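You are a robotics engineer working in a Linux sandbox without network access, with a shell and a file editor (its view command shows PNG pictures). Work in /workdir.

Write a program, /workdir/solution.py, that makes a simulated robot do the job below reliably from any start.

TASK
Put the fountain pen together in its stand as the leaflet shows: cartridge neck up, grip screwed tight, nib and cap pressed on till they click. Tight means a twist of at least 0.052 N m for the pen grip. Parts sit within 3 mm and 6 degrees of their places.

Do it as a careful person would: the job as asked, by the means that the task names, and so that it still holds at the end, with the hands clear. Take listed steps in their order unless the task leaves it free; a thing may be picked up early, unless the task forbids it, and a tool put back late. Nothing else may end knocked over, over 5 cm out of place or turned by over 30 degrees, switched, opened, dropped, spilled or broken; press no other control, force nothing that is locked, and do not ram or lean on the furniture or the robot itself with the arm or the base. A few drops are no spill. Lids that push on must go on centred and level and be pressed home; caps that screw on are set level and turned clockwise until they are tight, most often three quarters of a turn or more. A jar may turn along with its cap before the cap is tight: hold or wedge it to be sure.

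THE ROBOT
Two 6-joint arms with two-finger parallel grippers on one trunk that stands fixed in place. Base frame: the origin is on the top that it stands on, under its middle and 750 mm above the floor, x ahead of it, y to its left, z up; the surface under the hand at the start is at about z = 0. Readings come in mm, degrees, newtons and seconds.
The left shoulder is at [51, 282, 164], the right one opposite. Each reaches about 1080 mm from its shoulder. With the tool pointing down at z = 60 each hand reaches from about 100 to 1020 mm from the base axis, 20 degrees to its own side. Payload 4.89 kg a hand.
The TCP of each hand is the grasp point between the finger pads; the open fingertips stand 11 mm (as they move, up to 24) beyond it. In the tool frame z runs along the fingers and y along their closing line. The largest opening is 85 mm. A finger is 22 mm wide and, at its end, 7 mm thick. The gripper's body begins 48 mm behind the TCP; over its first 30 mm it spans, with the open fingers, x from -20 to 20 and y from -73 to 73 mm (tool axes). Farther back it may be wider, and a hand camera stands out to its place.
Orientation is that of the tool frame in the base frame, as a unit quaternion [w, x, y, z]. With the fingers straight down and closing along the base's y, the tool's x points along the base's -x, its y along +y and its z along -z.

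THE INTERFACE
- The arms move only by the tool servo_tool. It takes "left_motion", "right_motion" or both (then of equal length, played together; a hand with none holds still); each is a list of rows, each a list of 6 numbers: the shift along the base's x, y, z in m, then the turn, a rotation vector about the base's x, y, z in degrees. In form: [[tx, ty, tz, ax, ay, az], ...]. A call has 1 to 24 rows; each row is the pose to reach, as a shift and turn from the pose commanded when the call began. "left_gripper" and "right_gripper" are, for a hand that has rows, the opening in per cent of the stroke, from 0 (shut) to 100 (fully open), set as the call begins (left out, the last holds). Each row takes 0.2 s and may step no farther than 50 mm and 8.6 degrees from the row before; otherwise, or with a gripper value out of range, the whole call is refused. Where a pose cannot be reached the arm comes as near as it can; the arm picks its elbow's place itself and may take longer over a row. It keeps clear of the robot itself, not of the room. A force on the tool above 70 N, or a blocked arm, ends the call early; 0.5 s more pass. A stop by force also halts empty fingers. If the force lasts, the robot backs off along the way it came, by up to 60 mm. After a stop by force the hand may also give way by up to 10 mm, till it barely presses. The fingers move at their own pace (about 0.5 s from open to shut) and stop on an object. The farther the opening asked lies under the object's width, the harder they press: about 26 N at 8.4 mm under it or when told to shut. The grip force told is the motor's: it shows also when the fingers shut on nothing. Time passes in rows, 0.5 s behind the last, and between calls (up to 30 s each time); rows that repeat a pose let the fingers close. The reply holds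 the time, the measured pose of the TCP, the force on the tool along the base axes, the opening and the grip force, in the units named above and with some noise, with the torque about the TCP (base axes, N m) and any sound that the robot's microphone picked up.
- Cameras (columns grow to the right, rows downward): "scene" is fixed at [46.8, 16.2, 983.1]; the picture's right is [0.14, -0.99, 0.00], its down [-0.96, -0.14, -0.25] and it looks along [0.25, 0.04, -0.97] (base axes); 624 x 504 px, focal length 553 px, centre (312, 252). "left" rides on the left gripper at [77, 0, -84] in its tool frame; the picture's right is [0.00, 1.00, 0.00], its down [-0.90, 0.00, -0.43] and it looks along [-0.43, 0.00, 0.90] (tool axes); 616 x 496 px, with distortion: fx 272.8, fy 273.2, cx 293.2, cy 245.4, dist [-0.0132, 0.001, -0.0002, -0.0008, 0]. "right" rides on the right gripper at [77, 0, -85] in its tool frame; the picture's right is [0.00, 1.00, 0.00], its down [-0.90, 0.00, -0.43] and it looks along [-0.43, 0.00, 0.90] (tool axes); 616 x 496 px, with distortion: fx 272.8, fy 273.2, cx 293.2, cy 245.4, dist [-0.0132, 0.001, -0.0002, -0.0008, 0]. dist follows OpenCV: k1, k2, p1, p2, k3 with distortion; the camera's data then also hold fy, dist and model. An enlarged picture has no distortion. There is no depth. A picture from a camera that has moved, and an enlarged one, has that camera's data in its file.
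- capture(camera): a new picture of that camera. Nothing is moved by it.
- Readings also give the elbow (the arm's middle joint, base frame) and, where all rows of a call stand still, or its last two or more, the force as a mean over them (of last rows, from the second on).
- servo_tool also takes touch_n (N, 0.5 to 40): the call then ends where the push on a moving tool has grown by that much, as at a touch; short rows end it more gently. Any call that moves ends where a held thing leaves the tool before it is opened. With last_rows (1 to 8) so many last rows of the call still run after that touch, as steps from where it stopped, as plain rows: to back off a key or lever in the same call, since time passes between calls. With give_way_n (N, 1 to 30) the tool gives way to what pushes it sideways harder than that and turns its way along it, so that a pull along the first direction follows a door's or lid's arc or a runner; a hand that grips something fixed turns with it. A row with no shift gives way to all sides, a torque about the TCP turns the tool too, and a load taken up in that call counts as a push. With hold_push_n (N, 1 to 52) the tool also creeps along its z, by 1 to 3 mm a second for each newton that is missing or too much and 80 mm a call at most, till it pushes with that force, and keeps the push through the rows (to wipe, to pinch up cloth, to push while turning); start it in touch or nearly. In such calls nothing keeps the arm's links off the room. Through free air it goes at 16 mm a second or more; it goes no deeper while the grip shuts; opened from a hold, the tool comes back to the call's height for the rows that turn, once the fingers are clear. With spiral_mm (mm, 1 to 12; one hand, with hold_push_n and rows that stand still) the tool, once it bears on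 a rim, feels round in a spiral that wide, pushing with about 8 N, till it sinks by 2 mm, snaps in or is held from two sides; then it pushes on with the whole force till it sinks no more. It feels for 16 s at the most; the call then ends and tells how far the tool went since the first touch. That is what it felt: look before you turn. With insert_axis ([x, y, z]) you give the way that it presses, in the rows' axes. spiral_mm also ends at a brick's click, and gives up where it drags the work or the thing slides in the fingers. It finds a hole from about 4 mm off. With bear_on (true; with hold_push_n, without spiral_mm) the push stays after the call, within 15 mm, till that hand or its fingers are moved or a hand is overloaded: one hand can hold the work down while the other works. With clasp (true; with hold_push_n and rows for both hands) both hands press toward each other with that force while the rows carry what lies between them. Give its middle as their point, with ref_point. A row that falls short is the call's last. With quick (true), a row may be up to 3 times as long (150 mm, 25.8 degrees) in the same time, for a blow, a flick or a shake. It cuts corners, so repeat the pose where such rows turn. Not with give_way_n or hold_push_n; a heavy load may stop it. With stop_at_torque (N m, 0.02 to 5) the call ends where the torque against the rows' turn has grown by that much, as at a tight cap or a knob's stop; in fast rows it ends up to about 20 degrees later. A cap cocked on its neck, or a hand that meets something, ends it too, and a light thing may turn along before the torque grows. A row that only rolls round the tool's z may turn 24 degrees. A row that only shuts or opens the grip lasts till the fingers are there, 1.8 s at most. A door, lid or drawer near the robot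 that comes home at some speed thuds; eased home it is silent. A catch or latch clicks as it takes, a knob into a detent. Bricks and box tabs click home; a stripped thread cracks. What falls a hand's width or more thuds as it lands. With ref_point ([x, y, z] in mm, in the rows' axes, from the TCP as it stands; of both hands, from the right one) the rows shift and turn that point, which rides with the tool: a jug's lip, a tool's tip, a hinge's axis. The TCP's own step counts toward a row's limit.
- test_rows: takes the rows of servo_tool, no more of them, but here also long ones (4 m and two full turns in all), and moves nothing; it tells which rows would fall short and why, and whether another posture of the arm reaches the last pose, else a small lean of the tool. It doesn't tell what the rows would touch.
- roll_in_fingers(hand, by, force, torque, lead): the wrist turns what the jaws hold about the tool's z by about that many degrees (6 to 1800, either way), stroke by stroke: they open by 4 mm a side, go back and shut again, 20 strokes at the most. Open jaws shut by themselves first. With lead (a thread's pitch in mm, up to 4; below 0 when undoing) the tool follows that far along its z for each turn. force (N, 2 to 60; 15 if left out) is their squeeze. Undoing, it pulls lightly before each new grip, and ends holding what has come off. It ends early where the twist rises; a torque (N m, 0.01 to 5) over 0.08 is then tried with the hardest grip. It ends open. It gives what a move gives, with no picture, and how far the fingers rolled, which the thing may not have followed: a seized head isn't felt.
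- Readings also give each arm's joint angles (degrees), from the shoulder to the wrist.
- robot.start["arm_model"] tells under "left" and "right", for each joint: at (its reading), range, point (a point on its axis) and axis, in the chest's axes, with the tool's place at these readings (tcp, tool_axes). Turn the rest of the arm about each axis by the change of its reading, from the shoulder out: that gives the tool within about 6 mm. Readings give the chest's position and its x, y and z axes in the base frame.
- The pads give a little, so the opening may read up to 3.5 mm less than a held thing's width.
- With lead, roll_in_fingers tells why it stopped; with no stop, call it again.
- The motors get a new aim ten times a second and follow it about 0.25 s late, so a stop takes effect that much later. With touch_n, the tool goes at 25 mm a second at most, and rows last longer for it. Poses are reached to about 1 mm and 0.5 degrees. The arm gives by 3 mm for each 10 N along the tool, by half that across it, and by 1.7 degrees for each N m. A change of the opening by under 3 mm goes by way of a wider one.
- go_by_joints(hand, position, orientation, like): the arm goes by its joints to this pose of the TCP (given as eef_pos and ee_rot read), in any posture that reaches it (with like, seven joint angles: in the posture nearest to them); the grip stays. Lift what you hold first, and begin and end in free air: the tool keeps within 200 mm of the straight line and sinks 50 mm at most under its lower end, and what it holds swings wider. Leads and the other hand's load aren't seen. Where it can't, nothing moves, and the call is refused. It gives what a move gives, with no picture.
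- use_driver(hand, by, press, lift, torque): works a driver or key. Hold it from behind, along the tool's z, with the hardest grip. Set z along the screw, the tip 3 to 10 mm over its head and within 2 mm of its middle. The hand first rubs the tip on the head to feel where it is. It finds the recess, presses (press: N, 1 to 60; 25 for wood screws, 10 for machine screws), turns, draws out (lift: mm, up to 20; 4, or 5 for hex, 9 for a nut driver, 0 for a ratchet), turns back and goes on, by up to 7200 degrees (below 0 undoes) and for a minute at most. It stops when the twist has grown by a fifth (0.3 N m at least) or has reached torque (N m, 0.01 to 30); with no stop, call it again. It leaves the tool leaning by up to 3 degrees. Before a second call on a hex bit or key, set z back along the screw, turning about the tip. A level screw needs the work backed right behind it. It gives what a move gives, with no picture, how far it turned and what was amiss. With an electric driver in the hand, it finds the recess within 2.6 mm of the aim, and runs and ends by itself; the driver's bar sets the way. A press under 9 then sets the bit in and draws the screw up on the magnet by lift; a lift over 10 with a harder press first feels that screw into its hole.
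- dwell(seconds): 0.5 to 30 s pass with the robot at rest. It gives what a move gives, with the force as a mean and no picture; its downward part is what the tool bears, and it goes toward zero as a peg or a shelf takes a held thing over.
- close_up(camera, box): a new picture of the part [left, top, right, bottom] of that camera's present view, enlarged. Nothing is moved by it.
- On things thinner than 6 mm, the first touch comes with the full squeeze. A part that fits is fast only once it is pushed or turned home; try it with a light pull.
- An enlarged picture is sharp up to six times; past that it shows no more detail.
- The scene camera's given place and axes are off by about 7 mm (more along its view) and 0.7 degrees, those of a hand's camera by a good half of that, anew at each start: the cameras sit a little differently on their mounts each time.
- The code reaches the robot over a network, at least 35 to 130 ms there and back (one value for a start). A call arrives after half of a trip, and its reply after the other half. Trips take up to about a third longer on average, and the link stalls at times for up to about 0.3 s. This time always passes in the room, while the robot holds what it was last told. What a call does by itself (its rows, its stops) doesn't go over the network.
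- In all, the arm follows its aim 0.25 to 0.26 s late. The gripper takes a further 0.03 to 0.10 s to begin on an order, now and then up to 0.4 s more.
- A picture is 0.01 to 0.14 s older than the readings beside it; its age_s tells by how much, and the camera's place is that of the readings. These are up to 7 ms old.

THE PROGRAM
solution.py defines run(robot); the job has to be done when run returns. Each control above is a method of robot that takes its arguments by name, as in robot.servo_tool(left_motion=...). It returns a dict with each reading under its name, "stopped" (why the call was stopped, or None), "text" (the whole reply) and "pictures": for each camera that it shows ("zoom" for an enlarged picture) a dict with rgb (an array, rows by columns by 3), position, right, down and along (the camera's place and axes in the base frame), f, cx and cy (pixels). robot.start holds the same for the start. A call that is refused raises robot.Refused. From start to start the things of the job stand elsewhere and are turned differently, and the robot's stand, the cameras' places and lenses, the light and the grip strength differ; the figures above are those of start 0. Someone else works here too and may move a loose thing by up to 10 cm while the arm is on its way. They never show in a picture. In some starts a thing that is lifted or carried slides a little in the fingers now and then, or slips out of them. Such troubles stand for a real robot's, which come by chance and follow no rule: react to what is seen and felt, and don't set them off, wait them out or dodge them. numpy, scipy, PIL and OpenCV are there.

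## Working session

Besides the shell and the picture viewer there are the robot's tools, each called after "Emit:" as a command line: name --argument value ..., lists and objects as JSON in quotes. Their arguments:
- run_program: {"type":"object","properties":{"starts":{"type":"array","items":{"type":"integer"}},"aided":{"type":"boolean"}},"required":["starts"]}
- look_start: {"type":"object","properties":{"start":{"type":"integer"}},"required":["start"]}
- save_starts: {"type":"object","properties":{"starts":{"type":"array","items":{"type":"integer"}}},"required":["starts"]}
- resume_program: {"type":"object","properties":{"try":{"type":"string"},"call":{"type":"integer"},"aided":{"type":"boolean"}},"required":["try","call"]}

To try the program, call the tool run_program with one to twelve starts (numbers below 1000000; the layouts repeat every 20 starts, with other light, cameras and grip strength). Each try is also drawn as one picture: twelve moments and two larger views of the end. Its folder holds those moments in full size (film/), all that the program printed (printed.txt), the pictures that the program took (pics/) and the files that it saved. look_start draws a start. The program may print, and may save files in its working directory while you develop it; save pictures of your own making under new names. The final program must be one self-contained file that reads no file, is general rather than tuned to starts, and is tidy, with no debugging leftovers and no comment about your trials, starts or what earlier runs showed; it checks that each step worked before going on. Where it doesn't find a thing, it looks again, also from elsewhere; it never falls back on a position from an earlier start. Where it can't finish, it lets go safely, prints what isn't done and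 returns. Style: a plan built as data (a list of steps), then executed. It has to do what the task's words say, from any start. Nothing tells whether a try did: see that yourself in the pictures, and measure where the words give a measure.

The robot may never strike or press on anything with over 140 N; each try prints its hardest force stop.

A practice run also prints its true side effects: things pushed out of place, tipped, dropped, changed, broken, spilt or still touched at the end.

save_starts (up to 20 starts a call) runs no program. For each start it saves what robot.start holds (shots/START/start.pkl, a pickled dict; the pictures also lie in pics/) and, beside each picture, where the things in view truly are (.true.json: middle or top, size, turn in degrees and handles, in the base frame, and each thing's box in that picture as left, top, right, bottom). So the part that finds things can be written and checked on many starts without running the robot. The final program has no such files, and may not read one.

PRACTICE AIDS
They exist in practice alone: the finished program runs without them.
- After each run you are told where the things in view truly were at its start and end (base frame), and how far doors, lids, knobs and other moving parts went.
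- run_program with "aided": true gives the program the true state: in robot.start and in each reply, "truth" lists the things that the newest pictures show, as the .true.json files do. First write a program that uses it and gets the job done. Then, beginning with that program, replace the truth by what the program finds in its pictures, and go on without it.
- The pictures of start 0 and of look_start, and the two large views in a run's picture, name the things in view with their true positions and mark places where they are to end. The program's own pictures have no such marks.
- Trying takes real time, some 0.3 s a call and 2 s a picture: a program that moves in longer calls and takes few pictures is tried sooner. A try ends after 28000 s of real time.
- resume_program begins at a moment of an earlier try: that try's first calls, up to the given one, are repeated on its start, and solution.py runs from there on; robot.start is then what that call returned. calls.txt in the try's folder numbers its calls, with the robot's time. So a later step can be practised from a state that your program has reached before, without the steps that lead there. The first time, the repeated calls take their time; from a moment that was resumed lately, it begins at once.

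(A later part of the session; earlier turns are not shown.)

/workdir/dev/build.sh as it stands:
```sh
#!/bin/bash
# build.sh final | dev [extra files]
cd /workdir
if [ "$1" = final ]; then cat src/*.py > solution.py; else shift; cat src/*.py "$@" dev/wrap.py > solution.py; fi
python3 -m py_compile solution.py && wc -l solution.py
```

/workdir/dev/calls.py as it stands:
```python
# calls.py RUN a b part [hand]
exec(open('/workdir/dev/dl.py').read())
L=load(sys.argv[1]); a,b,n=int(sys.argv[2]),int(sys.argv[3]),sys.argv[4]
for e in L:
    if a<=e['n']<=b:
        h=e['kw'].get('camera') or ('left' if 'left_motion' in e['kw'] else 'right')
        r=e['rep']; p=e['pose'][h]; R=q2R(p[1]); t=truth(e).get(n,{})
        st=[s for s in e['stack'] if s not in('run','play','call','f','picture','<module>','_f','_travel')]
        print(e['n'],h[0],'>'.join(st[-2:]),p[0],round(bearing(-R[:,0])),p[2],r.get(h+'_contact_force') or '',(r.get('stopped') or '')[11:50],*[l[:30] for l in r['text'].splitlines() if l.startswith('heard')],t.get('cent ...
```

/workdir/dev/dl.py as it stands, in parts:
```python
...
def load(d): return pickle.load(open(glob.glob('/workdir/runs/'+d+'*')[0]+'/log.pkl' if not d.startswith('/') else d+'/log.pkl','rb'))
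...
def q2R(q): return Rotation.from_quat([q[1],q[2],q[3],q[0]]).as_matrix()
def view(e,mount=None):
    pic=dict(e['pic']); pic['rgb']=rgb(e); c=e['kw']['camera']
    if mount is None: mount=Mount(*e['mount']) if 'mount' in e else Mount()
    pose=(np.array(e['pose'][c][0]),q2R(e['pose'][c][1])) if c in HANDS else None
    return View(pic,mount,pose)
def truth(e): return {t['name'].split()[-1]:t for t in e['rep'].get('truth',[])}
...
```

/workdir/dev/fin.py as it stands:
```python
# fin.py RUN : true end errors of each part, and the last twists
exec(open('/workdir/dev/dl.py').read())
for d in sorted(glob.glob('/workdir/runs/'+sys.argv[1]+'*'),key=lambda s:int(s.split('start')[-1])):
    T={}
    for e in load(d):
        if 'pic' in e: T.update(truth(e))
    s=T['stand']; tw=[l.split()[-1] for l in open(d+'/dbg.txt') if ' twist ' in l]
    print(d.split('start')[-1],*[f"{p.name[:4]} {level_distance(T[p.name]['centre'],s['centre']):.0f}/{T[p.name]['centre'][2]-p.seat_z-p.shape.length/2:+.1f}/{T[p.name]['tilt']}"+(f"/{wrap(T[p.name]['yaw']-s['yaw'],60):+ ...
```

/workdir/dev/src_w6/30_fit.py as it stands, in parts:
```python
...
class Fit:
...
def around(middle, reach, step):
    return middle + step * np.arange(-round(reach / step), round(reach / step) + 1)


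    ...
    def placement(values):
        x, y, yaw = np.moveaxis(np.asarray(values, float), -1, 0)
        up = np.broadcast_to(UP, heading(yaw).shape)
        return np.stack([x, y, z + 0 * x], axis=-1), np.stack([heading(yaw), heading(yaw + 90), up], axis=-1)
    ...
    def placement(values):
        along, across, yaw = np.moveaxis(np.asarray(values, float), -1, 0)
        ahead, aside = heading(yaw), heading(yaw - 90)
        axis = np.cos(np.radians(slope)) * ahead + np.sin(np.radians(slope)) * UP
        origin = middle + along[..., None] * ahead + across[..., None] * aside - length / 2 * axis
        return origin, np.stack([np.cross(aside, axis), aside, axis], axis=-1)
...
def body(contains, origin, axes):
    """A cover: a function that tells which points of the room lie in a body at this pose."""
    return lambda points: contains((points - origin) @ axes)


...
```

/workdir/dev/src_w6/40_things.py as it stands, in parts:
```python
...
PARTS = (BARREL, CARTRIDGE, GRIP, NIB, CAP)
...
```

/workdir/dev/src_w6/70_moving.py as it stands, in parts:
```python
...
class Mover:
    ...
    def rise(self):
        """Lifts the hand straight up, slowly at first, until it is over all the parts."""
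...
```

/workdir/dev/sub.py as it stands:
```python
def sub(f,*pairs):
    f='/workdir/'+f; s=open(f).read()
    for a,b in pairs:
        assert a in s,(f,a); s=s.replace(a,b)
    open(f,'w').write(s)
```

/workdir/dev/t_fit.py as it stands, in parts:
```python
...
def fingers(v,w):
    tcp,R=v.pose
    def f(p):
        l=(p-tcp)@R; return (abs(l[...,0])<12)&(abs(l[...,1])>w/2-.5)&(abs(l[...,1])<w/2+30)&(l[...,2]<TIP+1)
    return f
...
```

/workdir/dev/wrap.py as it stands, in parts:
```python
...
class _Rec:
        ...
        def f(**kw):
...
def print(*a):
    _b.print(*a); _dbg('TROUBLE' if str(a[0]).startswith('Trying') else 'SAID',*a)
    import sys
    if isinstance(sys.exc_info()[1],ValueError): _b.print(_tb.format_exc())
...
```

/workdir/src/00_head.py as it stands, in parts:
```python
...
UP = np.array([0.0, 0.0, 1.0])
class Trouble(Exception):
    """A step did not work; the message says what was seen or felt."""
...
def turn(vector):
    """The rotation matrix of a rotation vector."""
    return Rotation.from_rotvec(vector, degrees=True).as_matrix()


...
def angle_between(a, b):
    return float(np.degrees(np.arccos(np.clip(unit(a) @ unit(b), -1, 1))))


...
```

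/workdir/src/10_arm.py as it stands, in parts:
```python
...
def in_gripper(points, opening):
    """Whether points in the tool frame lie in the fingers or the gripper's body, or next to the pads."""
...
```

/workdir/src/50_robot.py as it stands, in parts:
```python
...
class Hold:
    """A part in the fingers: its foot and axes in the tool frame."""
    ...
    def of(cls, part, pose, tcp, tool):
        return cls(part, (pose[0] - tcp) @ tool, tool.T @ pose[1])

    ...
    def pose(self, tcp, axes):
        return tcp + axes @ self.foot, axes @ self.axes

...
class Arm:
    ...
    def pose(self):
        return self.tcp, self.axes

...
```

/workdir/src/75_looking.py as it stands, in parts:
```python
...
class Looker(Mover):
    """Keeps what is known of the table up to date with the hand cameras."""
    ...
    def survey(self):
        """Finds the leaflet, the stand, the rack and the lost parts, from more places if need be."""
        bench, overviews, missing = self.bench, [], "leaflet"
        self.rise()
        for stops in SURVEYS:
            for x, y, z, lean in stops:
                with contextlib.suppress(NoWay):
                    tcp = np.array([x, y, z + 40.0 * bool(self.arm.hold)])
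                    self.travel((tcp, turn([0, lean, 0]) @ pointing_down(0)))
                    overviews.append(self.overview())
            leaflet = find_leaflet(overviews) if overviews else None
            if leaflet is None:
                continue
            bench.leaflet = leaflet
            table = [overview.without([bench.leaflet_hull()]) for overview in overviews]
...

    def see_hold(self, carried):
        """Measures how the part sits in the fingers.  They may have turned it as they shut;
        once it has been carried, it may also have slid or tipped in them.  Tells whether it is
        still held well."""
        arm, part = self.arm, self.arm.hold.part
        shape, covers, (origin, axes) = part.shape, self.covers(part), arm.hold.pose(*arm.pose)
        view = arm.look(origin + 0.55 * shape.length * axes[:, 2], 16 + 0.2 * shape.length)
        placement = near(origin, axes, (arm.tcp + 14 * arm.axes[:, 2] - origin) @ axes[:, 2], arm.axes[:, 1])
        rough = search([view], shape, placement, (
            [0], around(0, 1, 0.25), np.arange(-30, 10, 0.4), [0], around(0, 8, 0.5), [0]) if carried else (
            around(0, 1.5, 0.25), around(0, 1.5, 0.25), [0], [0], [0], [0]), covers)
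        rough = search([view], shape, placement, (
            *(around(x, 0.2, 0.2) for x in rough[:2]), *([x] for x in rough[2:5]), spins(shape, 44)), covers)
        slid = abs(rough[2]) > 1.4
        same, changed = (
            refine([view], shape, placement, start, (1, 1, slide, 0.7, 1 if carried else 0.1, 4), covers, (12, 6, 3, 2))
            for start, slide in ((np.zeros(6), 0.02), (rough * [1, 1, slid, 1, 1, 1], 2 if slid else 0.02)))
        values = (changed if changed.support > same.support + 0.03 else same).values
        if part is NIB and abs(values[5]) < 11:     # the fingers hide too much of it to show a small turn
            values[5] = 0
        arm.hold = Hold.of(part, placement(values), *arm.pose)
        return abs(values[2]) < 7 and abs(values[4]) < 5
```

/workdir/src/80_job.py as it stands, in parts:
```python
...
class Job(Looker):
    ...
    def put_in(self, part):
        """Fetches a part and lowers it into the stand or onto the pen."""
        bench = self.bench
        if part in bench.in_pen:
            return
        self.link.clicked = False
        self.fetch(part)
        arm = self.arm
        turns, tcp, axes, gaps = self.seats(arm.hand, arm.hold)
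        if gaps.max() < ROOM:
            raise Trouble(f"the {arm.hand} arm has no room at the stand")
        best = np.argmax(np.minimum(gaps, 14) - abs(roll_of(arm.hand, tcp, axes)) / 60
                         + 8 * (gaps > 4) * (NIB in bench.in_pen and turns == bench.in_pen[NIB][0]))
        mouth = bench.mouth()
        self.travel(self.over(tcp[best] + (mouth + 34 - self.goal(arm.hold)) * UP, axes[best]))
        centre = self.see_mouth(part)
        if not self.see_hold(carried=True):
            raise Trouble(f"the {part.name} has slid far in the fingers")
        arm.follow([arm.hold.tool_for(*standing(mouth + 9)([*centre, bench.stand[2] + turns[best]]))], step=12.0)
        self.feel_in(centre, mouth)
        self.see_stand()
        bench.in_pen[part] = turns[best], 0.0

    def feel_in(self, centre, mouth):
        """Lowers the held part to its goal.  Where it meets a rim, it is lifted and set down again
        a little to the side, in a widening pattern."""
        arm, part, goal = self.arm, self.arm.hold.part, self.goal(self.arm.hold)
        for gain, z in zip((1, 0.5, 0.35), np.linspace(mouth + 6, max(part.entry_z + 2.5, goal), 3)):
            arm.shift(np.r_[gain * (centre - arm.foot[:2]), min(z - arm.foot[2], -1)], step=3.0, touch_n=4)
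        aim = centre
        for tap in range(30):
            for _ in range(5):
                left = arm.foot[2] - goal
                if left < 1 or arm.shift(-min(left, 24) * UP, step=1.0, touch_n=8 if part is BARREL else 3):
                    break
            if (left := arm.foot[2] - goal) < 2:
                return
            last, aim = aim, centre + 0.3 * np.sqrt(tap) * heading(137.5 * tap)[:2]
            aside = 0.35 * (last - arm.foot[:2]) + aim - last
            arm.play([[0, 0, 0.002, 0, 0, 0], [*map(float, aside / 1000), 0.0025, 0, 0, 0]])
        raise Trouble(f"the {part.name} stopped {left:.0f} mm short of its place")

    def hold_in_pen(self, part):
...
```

Emit:
run_program --starts '[57,58,59,60,61,62,63,64,65,66,67,68]' --aided true

```text
start 57: the program ran to its end; ended at 1511 s after 613 calls; force stops 0; side effects: none; picture: runs/032_start57/film.png
truly, at the start (base frame, mm): pen stand middle [160.0, 80.0, 15.0], turned 113.0 degrees; pen barrel middle [106.0, -48.0, 38.0], turned -85.0 degrees; pen cap middle [113.0, -137.0, 51.0], turned -85.0 degrees; fountain pen leaflet middle [400.0, 207.0, 133.0], turned -86.0 degrees
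truly, at the end (base frame, mm): pen stand middle [160.0, 80.0, 15.0], turned 110.0 degrees; pen barrel middle [160.0, 80.0, 38.0], turned -10.0 degrees; pen grip middle [160.0, 80.0, 83.0], turned -76.0 degrees; pen cap middle [159.0, 80.0, 106.0], turned -130.0 degrees; fountain pen leaflet middle [400.0, 207.0, 133.0], turned -86.0 degrees
Trying to stand the barrel in the stand: the barrel stopped 20 mm short of its place.
Trying to stand the barrel in the stand: the barrel is not where it was.
Trying to set the nib into the grip: the nib has slipped out of the fingers.
The pen is put together.

start 58: the program ran to its end; ended at 451 s after 276 calls; force stops 0; side effects: none; picture: runs/032_start58/film.png
truly, at the start (base frame, mm): pen stand middle [131.0, 249.0, 15.0], turned 10.0 degrees; pen barrel middle [176.0, 63.0, 38.0], turned -90.0 degrees; pen cap middle [175.0, -27.0, 51.0], turned -90.0 degrees; fountain pen leaflet middle [421.0, 267.0, 133.0], turned -79.0 degrees; pen parts rack middle [176.0, -27.0, 17.0], turned -90.0 degrees
truly, at the end (base frame, mm): pen stand middle [132.0, 250.0, 15.0], turned 9.0 degrees; pen barrel middle [132.0, 249.0, 38.0], turned -51.0 degrees; pen grip middle [132.0, 249.0, 83.0], turned 40.0 degrees; pen cap middle [132.0, 248.0, 106.0], turned 9.0 degrees
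The pen is put together.

start 59: the program ran to its end; ended at 519 s after 316 calls; force stops 0; side effects: none; picture: runs/032_start59/film.png
truly, at the start (base frame, mm): pen stand middle [143.0, 46.0, 15.0], turned 13.0 degrees; pen barrel middle [137.0, -98.0, 38.0], turned -87.0 degrees; ink cartridge middle [144.0, -232.0, 41.0], turned -87.0 degrees; pen grip middle [135.0, -42.0, 19.0], turned -76.0 degrees; pen nib middle [146.0, -277.0, 28.0], turned -87.0 degrees; pen cap middle [141.0, -188.0, 51.0], turned -87.0 degrees; fountain pen leaflet middle [376.0, 149.0, 133.0], turned -100.0 degrees; pen parts rack middle [142.0, -188.0, 17.0], turned -87.0 degrees
truly, at the end (base frame, mm): pen stand middle [143.0, 46.0, 15.0], turned 12.0 degrees; pen barrel middle [143.0, 46.0, 38.0], turned -109.0 degrees; pen grip middle [143.0, 46.0, 83.0], turned -118.0 degrees; pen cap middle [143.0, 47.0, 106.0], turned -168.0 degrees; fountain pen leaflet middle [376.0, 149.0, 133.0], turned -100.0 degrees
The pen is put together.

start 60: the program ran to its end; ended at 428 s after 273 calls; force stops 0; side effects: none; picture: runs/032_start60/film.png
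truly, at the start (base frame, mm): pen stand middle [245.0, 182.0, 15.0], turned -38.0 degrees; pen barrel middle [264.0, 8.0, 38.0], turned -92.0 degrees; pen grip middle [337.0, 194.0, 19.0], turned -5.0 degrees; pen cap middle [260.0, -82.0, 51.0], turned -92.0 degrees; fountain pen leaflet middle [500.0, 205.0, 133.0], turned -81.0 degrees; pen parts rack middle [261.0, -82.0, 17.0], turned -92.0 degrees
truly, at the end (base frame, mm): pen stand middle [245.0, 182.0, 15.0], turned -39.0 degrees; pen barrel middle [245.0, 182.0, 38.0], turned -99.0 degrees; pen grip middle [245.0, 182.0, 83.0], turned -4.0 degrees; pen cap middle [245.0, 181.0, 106.0], turned -39.0 degrees
The pen is put together.

start 61: the program ran to its end; ended at 434 s after 259 calls; force stops 0; side effects: none; picture: runs/032_start61/film.png
truly, at the start (base frame, mm): pen stand middle [126.0, 138.0, 15.0], turned 87.0 degrees; pen barrel middle [123.0, 8.0, 38.0], turned -88.0 degrees; ink cartridge middle [128.0, -127.0, 41.0], turned -88.0 degrees; pen grip middle [223.0, 24.0, 19.0], turned -51.0 degrees; pen cap middle [126.0, -82.0, 51.0], turned -88.0 degrees; fountain pen leaflet middle [387.0, 226.0, 133.0], turned -99.0 degrees; pen parts rack middle [127.0, -82.0, 17.0], turned -88.0 degrees
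truly, at the end (base frame, mm): pen stand middle [126.0, 138.0, 15.0], turned 86.0 degrees; pen barrel middle [126.0, 138.0, 38.0], turned 146.0 degrees; pen grip middle [126.0, 138.0, 83.0], turned 4.0 degrees; pen cap middle [125.0, 138.0, 106.0], turned -34.0 degrees
The pen is put together.

start 62: the program ran to its end; ended at 799 s after 413 calls; force stops 0; side effects: none; picture: runs/032_start62/film.png
truly, at the start (base frame, mm): pen stand middle [125.0, 234.0, 15.0], turned 98.0 degrees; pen barrel middle [125.0, 110.0, 38.0], turned -90.0 degrees; pen cap middle [124.0, 20.0, 51.0], turned -90.0 degrees; fountain pen leaflet middle [382.0, 314.0, 133.0], turned -82.0 degrees
truly, at the end (base frame, mm): pen stand middle [125.0, 235.0, 15.0], turned 98.0 degrees; pen barrel middle [125.0, 235.0, 38.0], turned -82.0 degrees; pen grip middle [125.0, 235.0, 83.0], turned 118.0 degrees; pen cap middle [125.0, 234.0, 106.0], turned -22.0 degrees
Trying to put the cartridge into the barrel, neck up: the cartridge has slid far in the fingers.
Trying to put the cartridge into the barrel, neck up: the cartridge is not where it was.
Trying to put the cartridge into the barrel, neck up: the fingers shut to 0.2 mm, which is not the cartridge's width.
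Trying to put the cartridge into the barrel, neck up: the cartridge has slid far in the fingers.
The pen is put together.

start 63: the program ran to its end; ended at 411 s after 249 calls; force stops 0; side effects: none; picture: runs/032_start63/film.png
truly, at the start (base frame, mm): pen stand middle [332.0, 172.0, 15.0], turned 126.0 degrees; pen barrel middle [262.0, 1.0, 38.0], turned -85.0 degrees; ink cartridge middle [274.0, -133.0, 41.0], turned -85.0 degrees; pen grip middle [226.0, -85.0, 19.0], turned 126.0 degrees; pen nib middle [278.0, -178.0, 28.0], turned -85.0 degrees; pen cap middle [269.0, -88.0, 51.0], turned -85.0 degrees; fountain pen leaflet middle [550.0, 252.0, 133.0], turned -88.0 degrees
truly, at the end (base frame, mm): pen stand middle [333.0, 172.0, 15.0], turned 125.0 degrees; pen barrel middle [333.0, 172.0, 38.0], turned -114.0 degrees; pen grip middle [333.0, 172.0, 83.0], turned 149.0 degrees; pen cap middle [332.0, 172.0, 106.0], turned -54.0 degrees
The pen is put together.

start 64: the program ran to its end; ended at 468 s after 285 calls; force stops 0; side effects: none; picture: runs/032_start64/film.png
truly, at the start (base frame, mm): pen stand middle [275.0, 204.0, 15.0], turned -28.0 degrees; pen barrel middle [240.0, -45.0, 38.0], turned -101.0 degrees; ink cartridge middle [214.0, -178.0, 41.0], turned -101.0 degrees; pen grip middle [167.0, 135.0, 19.0], turned 16.0 degrees; pen cap middle [221.0, -134.0, 51.0], turned -101.0 degrees; fountain pen leaflet middle [509.0, 163.0, 133.0], turned -91.0 degrees; pen parts rack middle [222.0, -134.0, 17.0], turned -101.0 degrees
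truly, at the end (base frame, mm): pen stand middle [276.0, 204.0, 15.0], turned -29.0 degrees; pen barrel middle [276.0, 204.0, 38.0], turned -88.0 degrees; pen grip middle [276.0, 204.0, 83.0], turned 4.0 degrees; pen cap middle [275.0, 204.0, 106.0], turned -88.0 degrees; fountain pen leaflet middle [509.0, 163.0, 133.0], turned -91.0 degrees
The pen is put together.

start 65: the program ran to its end; ended at 506 s after 288 calls; force stops 0; side effects: none; picture: runs/032_start65/film.png
truly, at the start (base frame, mm): pen stand middle [197.0, 262.0, 15.0], turned 165.0 degrees; pen barrel middle [241.0, -6.0, 38.0], turned -116.0 degrees; ink cartridge middle [182.0, -127.0, 41.0], turned -116.0 degrees; pen grip middle [168.0, -238.0, 19.0], turned 167.0 degrees; pen nib middle [162.0, -167.0, 28.0], turned -116.0 degrees; pen cap middle [201.0, -86.0, 51.0], turned -116.0 degrees; fountain pen leaflet middle [441.0, 223.0, 133.0], turned -96.0 degrees; pen parts rack middle [202.0, -86.0, 17.0], turned -116.0 degrees
truly, at the end (base frame, mm): pen stand middle [197.0, 262.0, 15.0], turned 164.0 degrees; pen barrel middle [197.0, 262.0, 38.0], turned -76.0 degrees; pen grip middle [197.0, 262.0, 83.0], turned -44.0 degrees; pen cap middle [197.0, 261.0, 106.0], turned -16.0 degrees
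The pen is put together.

start 66: the program ran to its end; ended at 479 s after 307 calls; force stops 0; side effects: none; picture: runs/032_start66/film.png
truly, at the start (base frame, mm): pen stand middle [89.0, 203.0, 15.0], turned 26.0 degrees; pen barrel middle [131.0, 10.0, 38.0], turned -86.0 degrees; ink cartridge middle [140.0, -125.0, 41.0], turned -86.0 degrees; pen grip middle [214.0, -69.0, 19.0], turned 67.0 degrees; pen nib middle [143.0, -170.0, 28.0], turned -86.0 degrees; pen cap middle [136.0, -80.0, 51.0], turned -86.0 degrees; fountain pen leaflet middle [366.0, 268.0, 133.0], turned -91.0 degrees; pen parts rack middle [137.0, -80.0, 17.0], turned -86.0 degrees
truly, at the end (base frame, mm): pen stand middle [89.0, 204.0, 15.0], turned 25.0 degrees; pen barrel middle [90.0, 204.0, 38.0], turned 145.0 degrees; pen grip middle [89.0, 204.0, 83.0], turned 106.0 degrees; pen cap middle [89.0, 203.0, 106.0], turned -35.0 degrees
The pen is put together.

start 67: the program ran to its end; ended at 479 s after 293 calls; force stops 0; side effects: none; picture: runs/032_start67/film.png
truly, at the start (base frame, mm): pen stand middle [163.0, 172.0, 15.0], turned -6.0 degrees; pen barrel middle [183.0, 13.0, 38.0], turned -94.0 degrees; ink cartridge middle [173.0, -121.0, 41.0], turned -94.0 degrees; pen grip middle [231.0, -246.0, 19.0], turned -58.0 degrees; pen nib middle [169.0, -166.0, 28.0], turned -94.0 degrees; pen cap middle [176.0, -76.0, 51.0], turned -94.0 degrees; fountain pen leaflet middle [422.0, 247.0, 133.0], turned -99.0 degrees; pen parts rack middle [176.0, -76.0, 17.0], turned -94.0 degrees
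truly, at the end (base frame, mm): pen stand middle [163.0, 172.0, 15.0], turned -7.0 degrees; pen barrel middle [162.0, 171.0, 38.0], turned -67.0 degrees; pen grip middle [162.0, 171.0, 83.0], turned -16.0 degrees; pen cap middle [162.0, 172.0, 106.0], turned -127.0 degrees; fountain pen leaflet middle [422.0, 247.0, 133.0], turned -99.0 degrees
The pen is put together.

start 68: the program ran to its end; ended at 412 s after 261 calls; force stops 0; side effects: none; picture: runs/032_start68/film.png
truly, at the start (base frame, mm): pen stand middle [76.0, 219.0, 15.0], turned -81.0 degrees; pen barrel middle [131.0, 114.0, 38.0], turned -90.0 degrees; ink cartridge middle [131.0, -21.0, 41.0], turned -90.0 degrees; pen nib middle [130.0, -66.0, 28.0], turned -90.0 degrees; pen cap middle [130.0, 24.0, 51.0], turned -90.0 degrees; fountain pen leaflet middle [377.0, 320.0, 133.0], turned -96.0 degrees
truly, at the end (base frame, mm): pen stand middle [76.0, 219.0, 15.0], turned -82.0 degrees; pen barrel middle [76.0, 219.0, 38.0], turned -82.0 degrees; pen grip middle [76.0, 219.0, 83.0], turned 134.0 degrees; pen cap middle [76.0, 219.0, 106.0], turned -22.0 degrees
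The pen is put together.
```

```bash
cd /workdir; python3 dev/rep.py 032 | cut -c1-230; python3 dev/fin.py 032
```

```text
57 {'left', 'right'} taps {} weak {'grip': 0.13, 'barr': 0.09, 'barrH': 0.53, 'nib': 0.0, 'nibH': 0.52} #411 stopped in row 8 (left hand): the held thing left the tool; the commanded pose is now the measured one
58 {'right'} taps {} weak {'grip': 0.13, 'nibH': 0.58}
59 {'left', 'right'} taps {} weak {'grip': 0.11, 'cart': 0.62, 'nibH': 0.57}
60 {'right'} taps {} weak {'grip': 0.13, 'nibH': 0.48}
61 {'right'} taps {} weak {'grip': 0.12, 'nibH': 0.65}
62 {'left', 'right'} taps {} weak {'grip': 0.12, 'cart': 0.1, 'cartH': 0.48, 'nib': 0.64, 'nibH': 0.53} #69 cartridge slid [ 0.2 -0.3  8.9  1.  -4.7] #197 cartridge slid [0.7 0.6 8.4 0.  1.4]
63 {'right'} taps {} weak {'grip': 0.13}
64 {'left', 'right'} taps {} weak {'grip': 0.12}
65 {'right'} taps {} weak {'grip': 0.12, 'nibH': 0.51} #104 grip moved [-12. 264.] #229 nib slid [  0.9  -0.5   1.6  -1.  -10.7] #236 nib slid [  0.3  -0.5   0.6   0.  -11. ] #238 nib slid [  0.5  -0.5   1.3   0.  -11. ] #240 nib 
66 {'right'} taps {} weak {'grip': 0.12, 'barrH': 0.63, 'nibH': 0.59} #247 nib slid [-0.3  0.9  3.1 -1.  25.5] #254 nib slid [-0.8 -0.   3.2  0.  25.2] #256 nib slid [-0.8 -0.1  3.2  0.  25.2]
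67 {'left', 'right'} taps {} weak {'grip': 0.11, 'nibH': 0.54}
68 {'right'} taps {} weak {'grip': 0.12, 'cart': 0.61, 'nibH': 0.54} #236 cap slid [  0.6  -0.5   0.1  -1.  -20. ] #244 cap slid [  0.    0.2   0.3  -1.  -19. ] #246 cap slid [  0.    0.5   0.5  -1.  -19. ] #248 cap slid [  0.3   
57 barr 0/+0.0/0/+0 cart 1/+0.0/0 grip 0/+0.5/0 nib 0/+0.0/0/-1 cap 1/+0.5/0/+0 ['0.09', '0.117', '0.16']
58 barr 1/+0.0/0/+0 cart 1/+0.0/0 grip 1/+0.5/0 nib 1/+0.0/0/+1 cap 2/+0.5/0/+0 ['0.087', '0.084', '0.147']
59 barr 0/+0.0/0/-1 cart 1/+0.0/0 grip 0/+0.5/0 nib 0/+0.0/0/+1 cap 1/+0.5/0/+0 ['0.07', '0.087', '0.13']
60 barr 0/+0.0/0/+0 cart 1/+0.0/0 grip 0/+0.5/0 nib 0/+0.0/0/+4 cap 1/+0.5/0/+0 ['0.08', '0.103', '0.067']
61 barr 0/+0.0/0/+0 cart 1/+0.0/0 grip 0/+0.5/0 nib 0/+0.0/0/+1 cap 1/+0.5/0/+0 ['0.083', '0.096', '0.096']
62 barr 0/+0.0/0/+0 cart 1/+0.0/0 grip 0/+0.5/0 nib 0/+0.0/0/+0 cap 1/+0.5/0/+0 ['0.08', '0.093', '0.133']
63 barr 0/+0.0/0/+1 cart 0/+0.0/0 grip 0/+0.5/0 nib 0/+0.0/0/+1 cap 1/+0.5/0/+1 ['0.08', '0.117', '0.103']
64 barr 0/+0.0/0/+1 cart 0/+0.0/0 grip 0/+0.5/0 nib 0/+0.0/0/+2 cap 1/+0.5/0/+1 ['0.077', '0.07', '0.09']
65 barr 0/+0.0/0/+0 cart 1/+0.0/0 grip 0/+0.5/0 nib 0/+0.0/0/-10 cap 1/+0.5/0/+0 ['0.101', '0.09', '0.084']
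66 barr 1/+0.0/0/+0 cart 0/+0.0/0 grip 0/+0.5/0 nib 0/+0.0/0/-9 cap 1/+0.5/0/+0 ['0.093', '0.077', '0.057']
67 barr 1/+0.0/0/+0 cart 1/+0.0/0 grip 1/+0.5/0 nib 1/+0.0/0/+0 cap 1/+0.5/0/+0 ['0.077', '0.057', '0.083']
68 barr 0/+0.0/0/+0 cart 1/+0.0/0 grip 0/+0.5/0 nib 0/+0.0/0/+3 cap 0/+0.5/0/+0 ['0.083', '0.11', '0.137']
```

```bash
cd /workdir; grep -v twist runs/032_start57/dbg.txt | head -24 | cut -c1-170; python3 dev/calls.py 032_start57 30 62 barrel | cut -c1-170; echo; grep "see_hold\|TROUBLE" runs/032_start62/dbg.txt | head -14| cut -c1-170; python3 dev/calls.py 032_start62 64 80 cartridge | cut -c1-170
```

```text
#24 t50 fit_standing grip [108.6, -91.6, 13.0] [0.0, -0.0, 1.0] 0.13
#26 t53 fit_standing grip [111.8, 170.0, 0.0] [-0.0, 0.0, 1.0] 0.91
#28 t58 fit_standing barrel [106.2, -47.9, 5.0] [0.0, 0.0, 1.0] 0.96
#32 t63 fit_standing barrel [106.2, -47.8, 5.0] [0.0, 0.0, 1.0] 0.75
#34 t67 see_hold barrel False True [-0.7, -0.0, 56.5] [-0.0, -0.0, -1.0]
#39 t73 see_hold barrel True True [-0.0, -0.0, 56.5] [0.0, -0.01, -1.0]
#103 t170 TROUBLE Trying to stand the barrel in the stand: the barrel stopped 20 mm short of its place.
#114 t188 fit_standing barrel [243.2, -26.3, 0.0] [0.0, -0.0, 1.0] 0.23
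#114 t188 TROUBLE Trying to stand the barrel in the stand: the barrel is not where it was.
#125 t207 fit_standing barrel [102.9, -47.4, 5.0] [0.0, 0.0, 1.0] 0.09
#128 t210 height_in_pen barrel None
#137 t236 fit_standing barrel [243.2, -31.3, 0.0] [-0.0, 0.0, 1.0] 0.14
#137 t236 fit_lying barrel [287.1, 12.5, 7.6] [-0.71, -0.7, -0.0] 0.78
#141 t248 look_at_ends barrel [240.5, -34.2, 6.4] [0.7, 0.71, 0.01] 0.87
#141 t248 choose_grasp barrel right 15.0 [-1.0, -0.0, -0.0]
#158 t294 choose_grasp barrel right 15.0 [-0.71, 0.0, -0.71]
#179 t346 fit_standing barrel [229.7, -27.4, 0.0] [0.0, -0.0, 1.0] 0.98
#183 t352 fit_standing barrel [230.4, -27.6, -0.0] [-0.0, -0.0, 1.0] 0.84
#188 t357 see_hold barrel False True [0.2, -0.4, 57.8] [-0.0, -0.0, -1.0]
#193 t363 see_hold barrel True True [0.5, -0.7, 57.8] [-0.0, -0.0, -1.0]
#205 t380 height_in_pen barrel -0.9
#207 t385 fit_standing cartridge [118.6, -182.5, 5.0] [0.0, -0.0, 1.0] 0.84
#211 t389 fit_standing cartridge [118.7, -182.7, 5.0] [0.0, -0.0, 1.0] 0.78
#215 t393 see_hold cartridge False True [0.0, 0.2, 75.7] [0.0, -0.01, -1.0]
30 r take>follow [105.6, -48.7, 101.9] 123 31.6 [-0.7, 0.3, 0.3]  [106.0, -48.0, 38.0] 0 -85.0
31 r reach_down>shift [106.6, -48.0, 61.3] 123 31.6 [0.1, 0.8, -0.6]  [106.0, -48.0, 38.0] 0 -85.0
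32 r see>look [106.6, -48.0, 61.3] 123 31.6   [106.0, -48.0, 38.0] 0 -85.0
33 r take>close_on [106.7, -48.0, 61.5] 123 15.4 [-0.5, 1.4, 0.4]  [106.0, -48.0, 38.0] 0 -85.0
34 r see_hold>look [106.7, -48.0, 61.5] 123 15.4   [106.0, -48.0, 38.0] 0 -85.0
35 r rise>follow [105.9, -48.1, 90.8] 123 15.4 [1.2, 0.1, -0.5]  [106.0, -48.0, 68.0] 0 -85.0
36 r rise>follow [106.4, -48.3, 152.8] 123 15.4 [0.1, 0.6, -0.9]  [106.0, -48.0, 130.0] 0 -85.0
37 r travel>follow [160.6, 79.5, 153.1] 82 15.4 [-0.3, 0.4, -0.6]  [161.0, 80.0, 130.0] 0 -127.0
38 r see_stand>look [160.6, 79.5, 153.1] 82 15.4   [161.0, 80.0, 130.0] 0 -127.0
39 r see_hold>look [160.6, 79.5, 153.1] 82 15.4   [161.0, 80.0, 130.0] 0 -127.0
40 r put_in>follow [159.7, 79.0, 94.8] 79 15.4 [-0.8, 0.4, -0.6]  [160.0, 79.0, 72.0] 0 -130.0
41 r feel_in>shift [159.5, 80.0, 92.3] 79 15.4 [-0.6, 0.1, 0.1]  [160.0, 81.0, 69.0] 0 -130.0
42 r feel_in>shift [159.5, 80.0, 91.1] 79 15.4 [0.0, -1.3, -0.1]  [160.0, 81.0, 68.0] 0 -130.0
43 r feel_in>shift [159.7, 79.1, 89.0] 79 15.4 [-0.6, -0.2, 1.0]  [160.0, 80.0, 66.0] 0 -130.0
44 r feel_in>shift [159.5, 78.6, 82.0] 79 15.4 [-0.4, -0.3, 0.5] row 12 (right hand): the force on the t [161.0, 87.0, 56.0] 15 -129.0
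45 r put_in>feel_in [159.4, 78.8, 84.8] 79 15.4 [-0.5, -0.2, -1.2]  [161.0, 87.0, 59.0] 15 -129.0
46 r feel_in>shift [159.3, 79.1, 82.4] 79 15.4 [0.8, 0.1, 0.2] row 5 (right hand): the force on the to [161.0, 87.0, 56.0] 15 -129.0
47 r put_in>feel_in [159.2, 80.2, 83.9] 79 15.4 [1.4, -2.9, 0.4]  [161.0, 88.0, 58.0] 15 -129.0
48 r feel_in>shift [159.5, 79.6, 82.3] 79 15.4 [0.0, -1.3, 0.3] row 7 (right hand): the force on the to [161.0, 88.0, 56.0] 15 -129.0
49 r put_in>feel_in [159.4, 80.3, 84.6] 79 15.4 [-0.4, 0.0, 0.5]  [161.0, 89.0, 59.0] 15 -129.0
50 r feel_in>shift [159.3, 79.8, 82.1] 79 15.4 [0.3, 0.5, 0.3] row 7 (right hand): the force on the to [161.0, 88.0, 56.0] 15 -129.0
51 r put_in>feel_in [159.1, 79.9, 84.2] 79 15.4 [0.4, -0.6, 0.3]  [161.0, 88.0, 58.0] 15 -129.0
52 r feel_in>shift [159.3, 79.7, 81.8] 79 15.4 [-0.7, -0.7, 0.5] row 7 (right hand): the force on the to [161.0, 88.0, 56.0] 15 -129.0
53 r put_in>feel_in [159.2, 79.9, 84.1] 79 15.4 [-0.5, -0.3, -0.3]  [161.0, 88.0, 58.0] 15 -129.0
54 r feel_in>shift [159.0, 80.1, 81.8] 79 15.4 [0.5, -0.1, 0.3] row 6 (right hand): the force on the to [161.0, 88.0, 56.0] 15 -129.0
55 r put_in>feel_in [159.7, 79.6, 84.2] 79 15.4 [-3.7, 0.4, -0.5]  [161.0, 88.0, 58.0] 15 -129.0
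56 r feel_in>shift [159.2, 80.0, 81.9] 79 15.4 [-0.1, 0.3, 0.7] row 6 (right hand): the force on the to [161.0, 88.0, 56.0] 15 -129.0
57 r put_in>feel_in [159.9, 80.7, 84.7] 79 15.4 [-0.4, -1.5, 0.2]  [162.0, 89.0, 59.0] 15 -129.0
58 r feel_in>shift [159.8, 79.8, 82.0] 79 15.4 [0.5, -0.5, 1.6] row 7 (right hand): the force on the to [161.0, 88.0, 56.0] 15 -129.0
59 r put_in>feel_in [159.2, 79.6, 85.7] 79 15.4 [0.7, -0.4, 0.9]  [161.0, 88.0, 60.0] 15 -129.0
60 r feel_in>shift [159.6, 79.8, 81.6] 79 15.4 [0.5, 0.5, 0.1] row 8 (right hand): the force on the to [161.0, 88.0, 56.0] 15 -129.0
61 r put_in>feel_in [160.1, 79.5, 85.1] 79 15.4 [-1.3, 0.2, 1.0]  [162.0, 88.0, 59.0] 15 -129.0
62 r feel_in>shift [160.4, 79.5, 82.3] 79 15.4 [-2.1, 0.4, 1.0] row 6 (right hand): the force on the to [162.0, 87.0, 56.0] 16 -129.0

#35 t64 see_hold barrel False True [-0.3, 0.2, 57.4] [0.0, -0.0, -1.0]
#40 t70 see_hold barrel True True [-0.2, -0.4, 57.4] [0.01, -0.0, -1.0]
#63 t103 see_hold cartridge False True [0.8, -1.2, 75.8] [-0.0, 0.01, -1.0]
#69 t110 see_hold cartridge True False [-6.7, -0.6, 84.0] [0.11, 0.01, -0.99]
#69 t110 TROUBLE Trying to put the cartridge into the barrel, neck up: the cartridge has slid far in the fingers.
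#77 t131 TROUBLE Trying to put the cartridge into the barrel, neck up: the cartridge is not where it was.
#115 t240 TROUBLE Trying to put the cartridge into the barrel, neck up: the fingers shut to 0.2 mm, which is not the cartridge's width.
#190 t424 see_hold cartridge False True [-0.6, -0.2, 76.1] [0.0, 0.01, -1.0]
#197 t435 see_hold cartridge True False [-1.0, 0.1, 84.9] [0.01, -0.0, -1.0]
#197 t435 TROUBLE Trying to put the cartridge into the barrel, neck up: the cartridge has slid far in the fingers.
#213 t467 see_hold cartridge False True [-1.2, 0.3, 76.5] [0.01, -0.0, -1.0]
#219 t476 see_hold cartridge True True [-1.9, -0.0, 76.5] [0.01, 0.0, -1.0]
#247 t533 see_hold grip False True [-0.6, 0.0, 42.2] [0.0, 0.0, -1.0]
#253 t540 see_hold grip True True [-0.7, 0.4, 42.2] [-0.0, -0.0, -1.0]
64 r rise>follow [125.1, -24.8, 111.5] 110 7.3 [0.6, 0.1, -0.5]  [125.0, -25.0, 72.0] 0 -90.0
65 r rise>follow [125.0, -25.3, 171.2] 110 7.3 [-2.1, -0.3, 0.5]  [125.0, -25.0, 131.0] 0 -90.0
66 r travel>follow [125.9, 235.2, 180.7] 72 7.3 [-0.8, -0.4, -0.4]  [125.0, 235.0, 132.0] 1 -132.0
67 r see_stand>look [125.9, 235.2, 180.7] 72 7.3   [125.0, 235.0, 132.0] 1 -132.0
68 r see>look [125.9, 235.2, 180.7] 72 7.3   [125.0, 235.0, 132.0] 1 -132.0
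69 r see_hold>look [125.9, 235.2, 180.7] 72 7.3   [125.0, 235.0, 132.0] 1 -132.0
70 r travel>follow [231.4, 2.9, 181.3] 60 7.3 [-0.3, -0.2, 0.9]  [228.0, -2.0, 133.0] 6 -145.0
71 r set_down>follow [230.6, 1.8, 103.6] 60 7.3 [0.1, -0.5, 0.1]  [228.0, -2.0, 55.0] 6 -145.0
72 r set_down>shift [231.3, 2.3, 84.7] 60 7.3 [-0.1, -0.1, 0.0] row 21 (right hand): the force on the t [228.0, -2.0, 36.0] 6 -145.0
73 r set_down>shift [231.3, 2.2, 85.3] 60 7.3 [0.7, 0.2, 0.0]  [228.0, -2.0, 37.0] 6 -145.0
74 r let_go>set_opening [231.3, 2.2, 85.3] 60 23.3 [-0.4, 0.3, -0.3]  [245.0, 31.0, 4.0] 90 154.0
75 r rise>follow [231.0, 2.0, 119.8] 60 23.3 [0.2, 0.3, 0.9]  [245.0, 31.0, 4.0] 90 154.0
76 r travel>follow [230.4, -0.3, 119.0] 50 23.3 [-0.4, -1.0, 0.1]  [245.0, 31.0, 4.0] 90 154.0
77 r see>look [230.4, -0.3, 119.0] 50 23.3   [245.0, 31.0, 4.0] 90 154.0
78 r rise>follow [230.1, -0.2, 140.5] 50 23.3 [-0.3, -0.1, 0.2]  [245.0, 31.0, 4.0] 90 154.0
79 r recover [230.1, -0.2, 140.5] 50 23.3 [-0.6, -0.3, -0.4]  [245.0, 31.0, 4.0] 90 154.0
80 r travel>follow [299.9, 170.6, 381.1] 0 23.3 [-0.4, 0.5, 0.0]  [245.0, 31.0, 4.0] 90 154.0
```

```bash
cd /workdir; cat > dev/hold2.py <<'EOF'
exec(open('/workdir/dev/dl.py').read())
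if not os.path.exists('/tmp/H.pkl'):
    H=[]
    for d in sorted(glob.glob('/workdir/runs/02[0126789]_*')+glob.glob('/workdir/runs/03*')):
        if not os.path.exists(d+'/log.pkl'): continue
        prev=None
        for e in load(d):
            if 'see_hold' in e['stack'] and 'pic' in e and len(e.get('fits',[]))==2:
                F=e['fits']; f=F[1] if F[1]['support']>F[0]['support']+.03 else F[0]; h=e['kw']['camera']; pose=np.array(e['pose'][h][0]),q2R(e['pose'][h][1]); T=truth(e)
                part=next(p for p in PARTS if p.name==f['name']); hold=Hold.of(part,(f['origin'],f['axes']),*pose)
                if 'fetch' in e['stack']: prev=hold.foot,hold.axes,part.name
                elif 'face_front' not in e['stack'] and prev and prev[2]==part.name and part.name in T:
                    H.append((d[-11:],{q:e[q] for q in('pic','kw','pose','mount','n')},prev,(f['origin'],f['axes']),T[part.name]))
    pickle.dump(H,open('/tmp/H.pkl','wb'))
H=pickle.load(open('/tmp/H.pkl','rb'))
EOF
cat > /tmp/t4.py <<'EOF'
exec(open('/workdir/dev/hold2.py').read()); print(len(H))
for d,e,prev,(o,a),t in H:
    part=next(p for p in PARTS if p.name==prev[2]); h=e['kw']['camera']; tcp,R=np.array(e['pose'][h][0]),q2R(e['pose'][h][1])
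    err=(o+a[:,2]*part.shape.length/2-t['centre'])@R; lean=angle_between(a[:,2],UP); sl=((np.array(t['centre'])-tcp)@R-(prev[0]+prev[1][:,2]*part.shape.length/2))
    if lean>2.2 or t['tilt']>1 or abs(err[2])>2 or abs(sl[2])>3: print(d,e['n'],part.name,'true tilt',t['tilt'],'true slide',np.round(sl,1),'est lean %.1f'%lean,'err',np.round(err,1))
EOF
python3 /tmp/t4.py
```

```text
397
022_start15 40 barrel true tilt 1 true slide [-0.9  0.1  9.2] est lean 1.0 err [-0.5 -0.1  0.3]
/022_start4 260 nib true tilt 2 true slide [ 0.6  0.7 -0.9] est lean 0.8 err [-0.7 -1.   0.9]
022_start41 37 barrel true tilt 0 true slide [-0.2 -0.4 -4.4] est lean 2.4 err [-0.8  0.3  2.6]
022_start41 195 nib true tilt 2 true slide [ 0.4 -0.3  0.1] est lean 1.9 err [ 0.   0.3 -0.1]
022_start42 40 barrel true tilt 1 true slide [-1.3 -0.4  3.3] est lean 1.3 err [-0.   0.3  0.2]
/026_start0 97 barrel true tilt 0 true slide [-0.  -0.5  3.5] est lean 0.3 err [-0.6  0.3  0.7]
027_start12 508 nib true tilt 2 true slide [-0.1 -0.6  0.7] est lean 0.9 err [ 0.2  1.  -0.7]
028_start34 71 cartridge true tilt 1 true slide [-0.5  0.6 -2.1] est lean 0.9 err [-1.2 -0.4  2.1]
/029_start1 143 cartridge true tilt 1 true slide [-0.7  0.5  8.2] est lean 0.2 err [ 0.4 -0.6  0.9]
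/029_start1 166 cartridge true tilt 0 true slide [-0.5 -0.2  8.1] est lean 0.4 err [-0.2 -0.2 -0.1]
029_start17 561 cap true tilt 0 true slide [ 0.7  0.3 -3.1] est lean 0.2 err [-0.9 -0.6  0.6]
031_start46 44 barrel true tilt 1 true slide [ 0.4 -1.1  6.3] est lean 1.0 err [-0.7  0.7  1.2]
031_start51 226 nib true tilt 2 true slide [-0.  -0.3  0.3] est lean 1.3 err [ 0.3  0.4 -0.3]
032_start62 69 cartridge true tilt 1 true slide [-0.2  0.7  8.9] est lean 6.2 err [-3.1 -0.4 -0.5]
032_start62 197 cartridge true tilt 0 true slide [0.  0.4 8.4] est lean 0.5 err [-0.3 -0.3  0.4]
```

```bash
cd /workdir; python3 - <<'EOF'
exec(open('/workdir/dev/sub.py').read())
sub('src/75_looking.py',
('''    def see_hold(self, carried):
        """Measures how the part sits in the fingers.  They may have turned it as they shut;
        once it has been carried, it may also have slid or tipped in them.  Tells whether it is
        still held well."""
''','''    def see_hold(self, carried, lean=2.0):
        """Measures how the part sits in the fingers.  They may have turned it as they shut;
        once it has been carried, it may also have slid in them, or tipped by up to `lean`."""
'''),
("[0], around(0, 8, 0.5), [0]) if carried","[0], around(0, lean, 1), [0]) if carried"),
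('''        arm.hold = Hold.of(part, placement(values), *arm.pose)
        return abs(values[2]) < 7 and abs(values[4]) < 5
''','''        arm.hold = Hold.of(part, placement(values), *arm.pose)
'''))
sub('src/80_job.py',
('''        if not self.see_hold(carried=True):
            raise Trouble(f"the {part.name} has slid far in the fingers")
''','''        self.see_hold(carried=True)
'''),
('''        raise Trouble(f"the {part.name} stopped {left:.0f} mm short of its place")
''','''        self.rise()
        self.see_hold(carried=True, lean=20)
        raise Trouble(f"the {part.name} stopped {left:.0f} mm short of its place")
'''))
EOF
cat > /tmp/t4.py <<'EOF'
exec(open('/workdir/dev/hold2.py').read())
class A: pass
def redo(e,prev,t,lean):
    part=next(p for p in PARTS if p.name==prev[2]); h=e['kw']['camera']; tcp,R=np.array(e['pose'][h][0]),q2R(e['pose'][h][1]); w=e['pose'][h][2]
    v=view(e); v.covers=[body(lambda p:in_gripper(p,w),tcp,R)]
    a=A(); a.hold=Hold(part,prev[0],prev[1]); a.pose=(tcp,R); a.tcp=tcp; a.axes=R; a.look=lambda *k:v
    s=A(); s.arm=a; s.covers=lambda p:[]
    Looker.see_hold(s,True,lean); o,ax=a.hold.pose(tcp,R)
    return (o+ax[:,2]*part.shape.length/2-t['centre'])@R,angle_between(ax[:,2],UP),((np.array(t['centre'])-tcp)@R-(prev[0]+prev[1][:,2]*part.shape.length/2))
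E=[]
for d,e,prev,(o,a),t in H:
    err,lean,sl=redo(e,prev,t,2); E.append(err)
    if lean>2.6 or abs(err[:2]).max()>1.7 or abs(err[2])>2 or abs(sl[2])>5: print(d,e['n'],prev[2],'true tilt',t['tilt'],'slide',np.round(sl[2],1),'est lean %.1f'%lean,'err',np.round(err,1))
print(np.std(E,0))
for d,e,prev,(o,a),t in H[:200:8]:
    part=next(p for p in PARTS if p.name==prev[2]); k=np.random.choice([-15,-8,9,14]); piv=np.array([0,0,14.]); Q=turn([0,k,0])
    err,lean,sl=redo(e,(piv+Q@(prev[0]-piv),Q@prev[1],prev[2]),t,20); print(prev[2][:4],k,'%.0f'%lean,end=' | ')
EOF
time python3 /tmp/t4.py
```

```text
020_start32 267 cap true tilt 0 slide -0.6 est lean 0.0 err [-1.8 -0.8  0.6]
022_start15 40 barrel true tilt 1 slide 9.2 est lean 0.7 err [-0.2 -0.1  0.3]
022_start36 255 cap true tilt 0 slide 0.0 est lean 0.4 err [-2.  0. -0.]
/022_start4 293 cap true tilt 0 slide -0.5 est lean 0.2 err [-1.7 -0.8  0.5]
/027_start2 396 cap true tilt 0 slide -0.6 est lean 0.3 err [-1.8 -0.   0.6]
028_start34 71 cartridge true tilt 1 slide -2.1 est lean 0.9 err [-1.2 -0.4  2.1]
/029_start1 143 cartridge true tilt 1 slide 8.2 est lean 0.2 err [ 0.4 -0.6  0.9]
/029_start1 166 cartridge true tilt 0 slide 8.1 est lean 0.4 err [-0.3 -0.2  0.1]
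031_start46 44 barrel true tilt 1 slide 6.3 est lean 1.0 err [-0.7  0.7  1.2]
032_start62 69 cartridge true tilt 1 slide 8.9 est lean 1.5 err [-0.8 -0.3  0.4]
032_start62 197 cartridge true tilt 0 slide 8.4 est lean 0.4 err [-0.4 -0.3  0.5]
[0.59835739 0.41174603 0.44181338]
barr -15 1 | nib -15 2 | cart 14 0 | cap 9 0 | grip 9 1 | barr 14 0 | nib 14 1 | cart 14 3 | cap 14 0 | barr 9 0 | nib -8 1 | cart 9 0 | cap 14 0 | grip 14 0 | barr 9 1 | nib 14 0 | cart 9 5 | cap 14 0 | grip 14 0 | barr -15 0 | nib 14 1 | cart -15 0 | cap -15 1 | grip -8 1 | barr -8 0 | 
real	7m9.959s
user	6m21.453s
sys	0m20.504s
```

```bash
cd /workdir; dev/build.sh dev
```

```text
1926 solution.py
```

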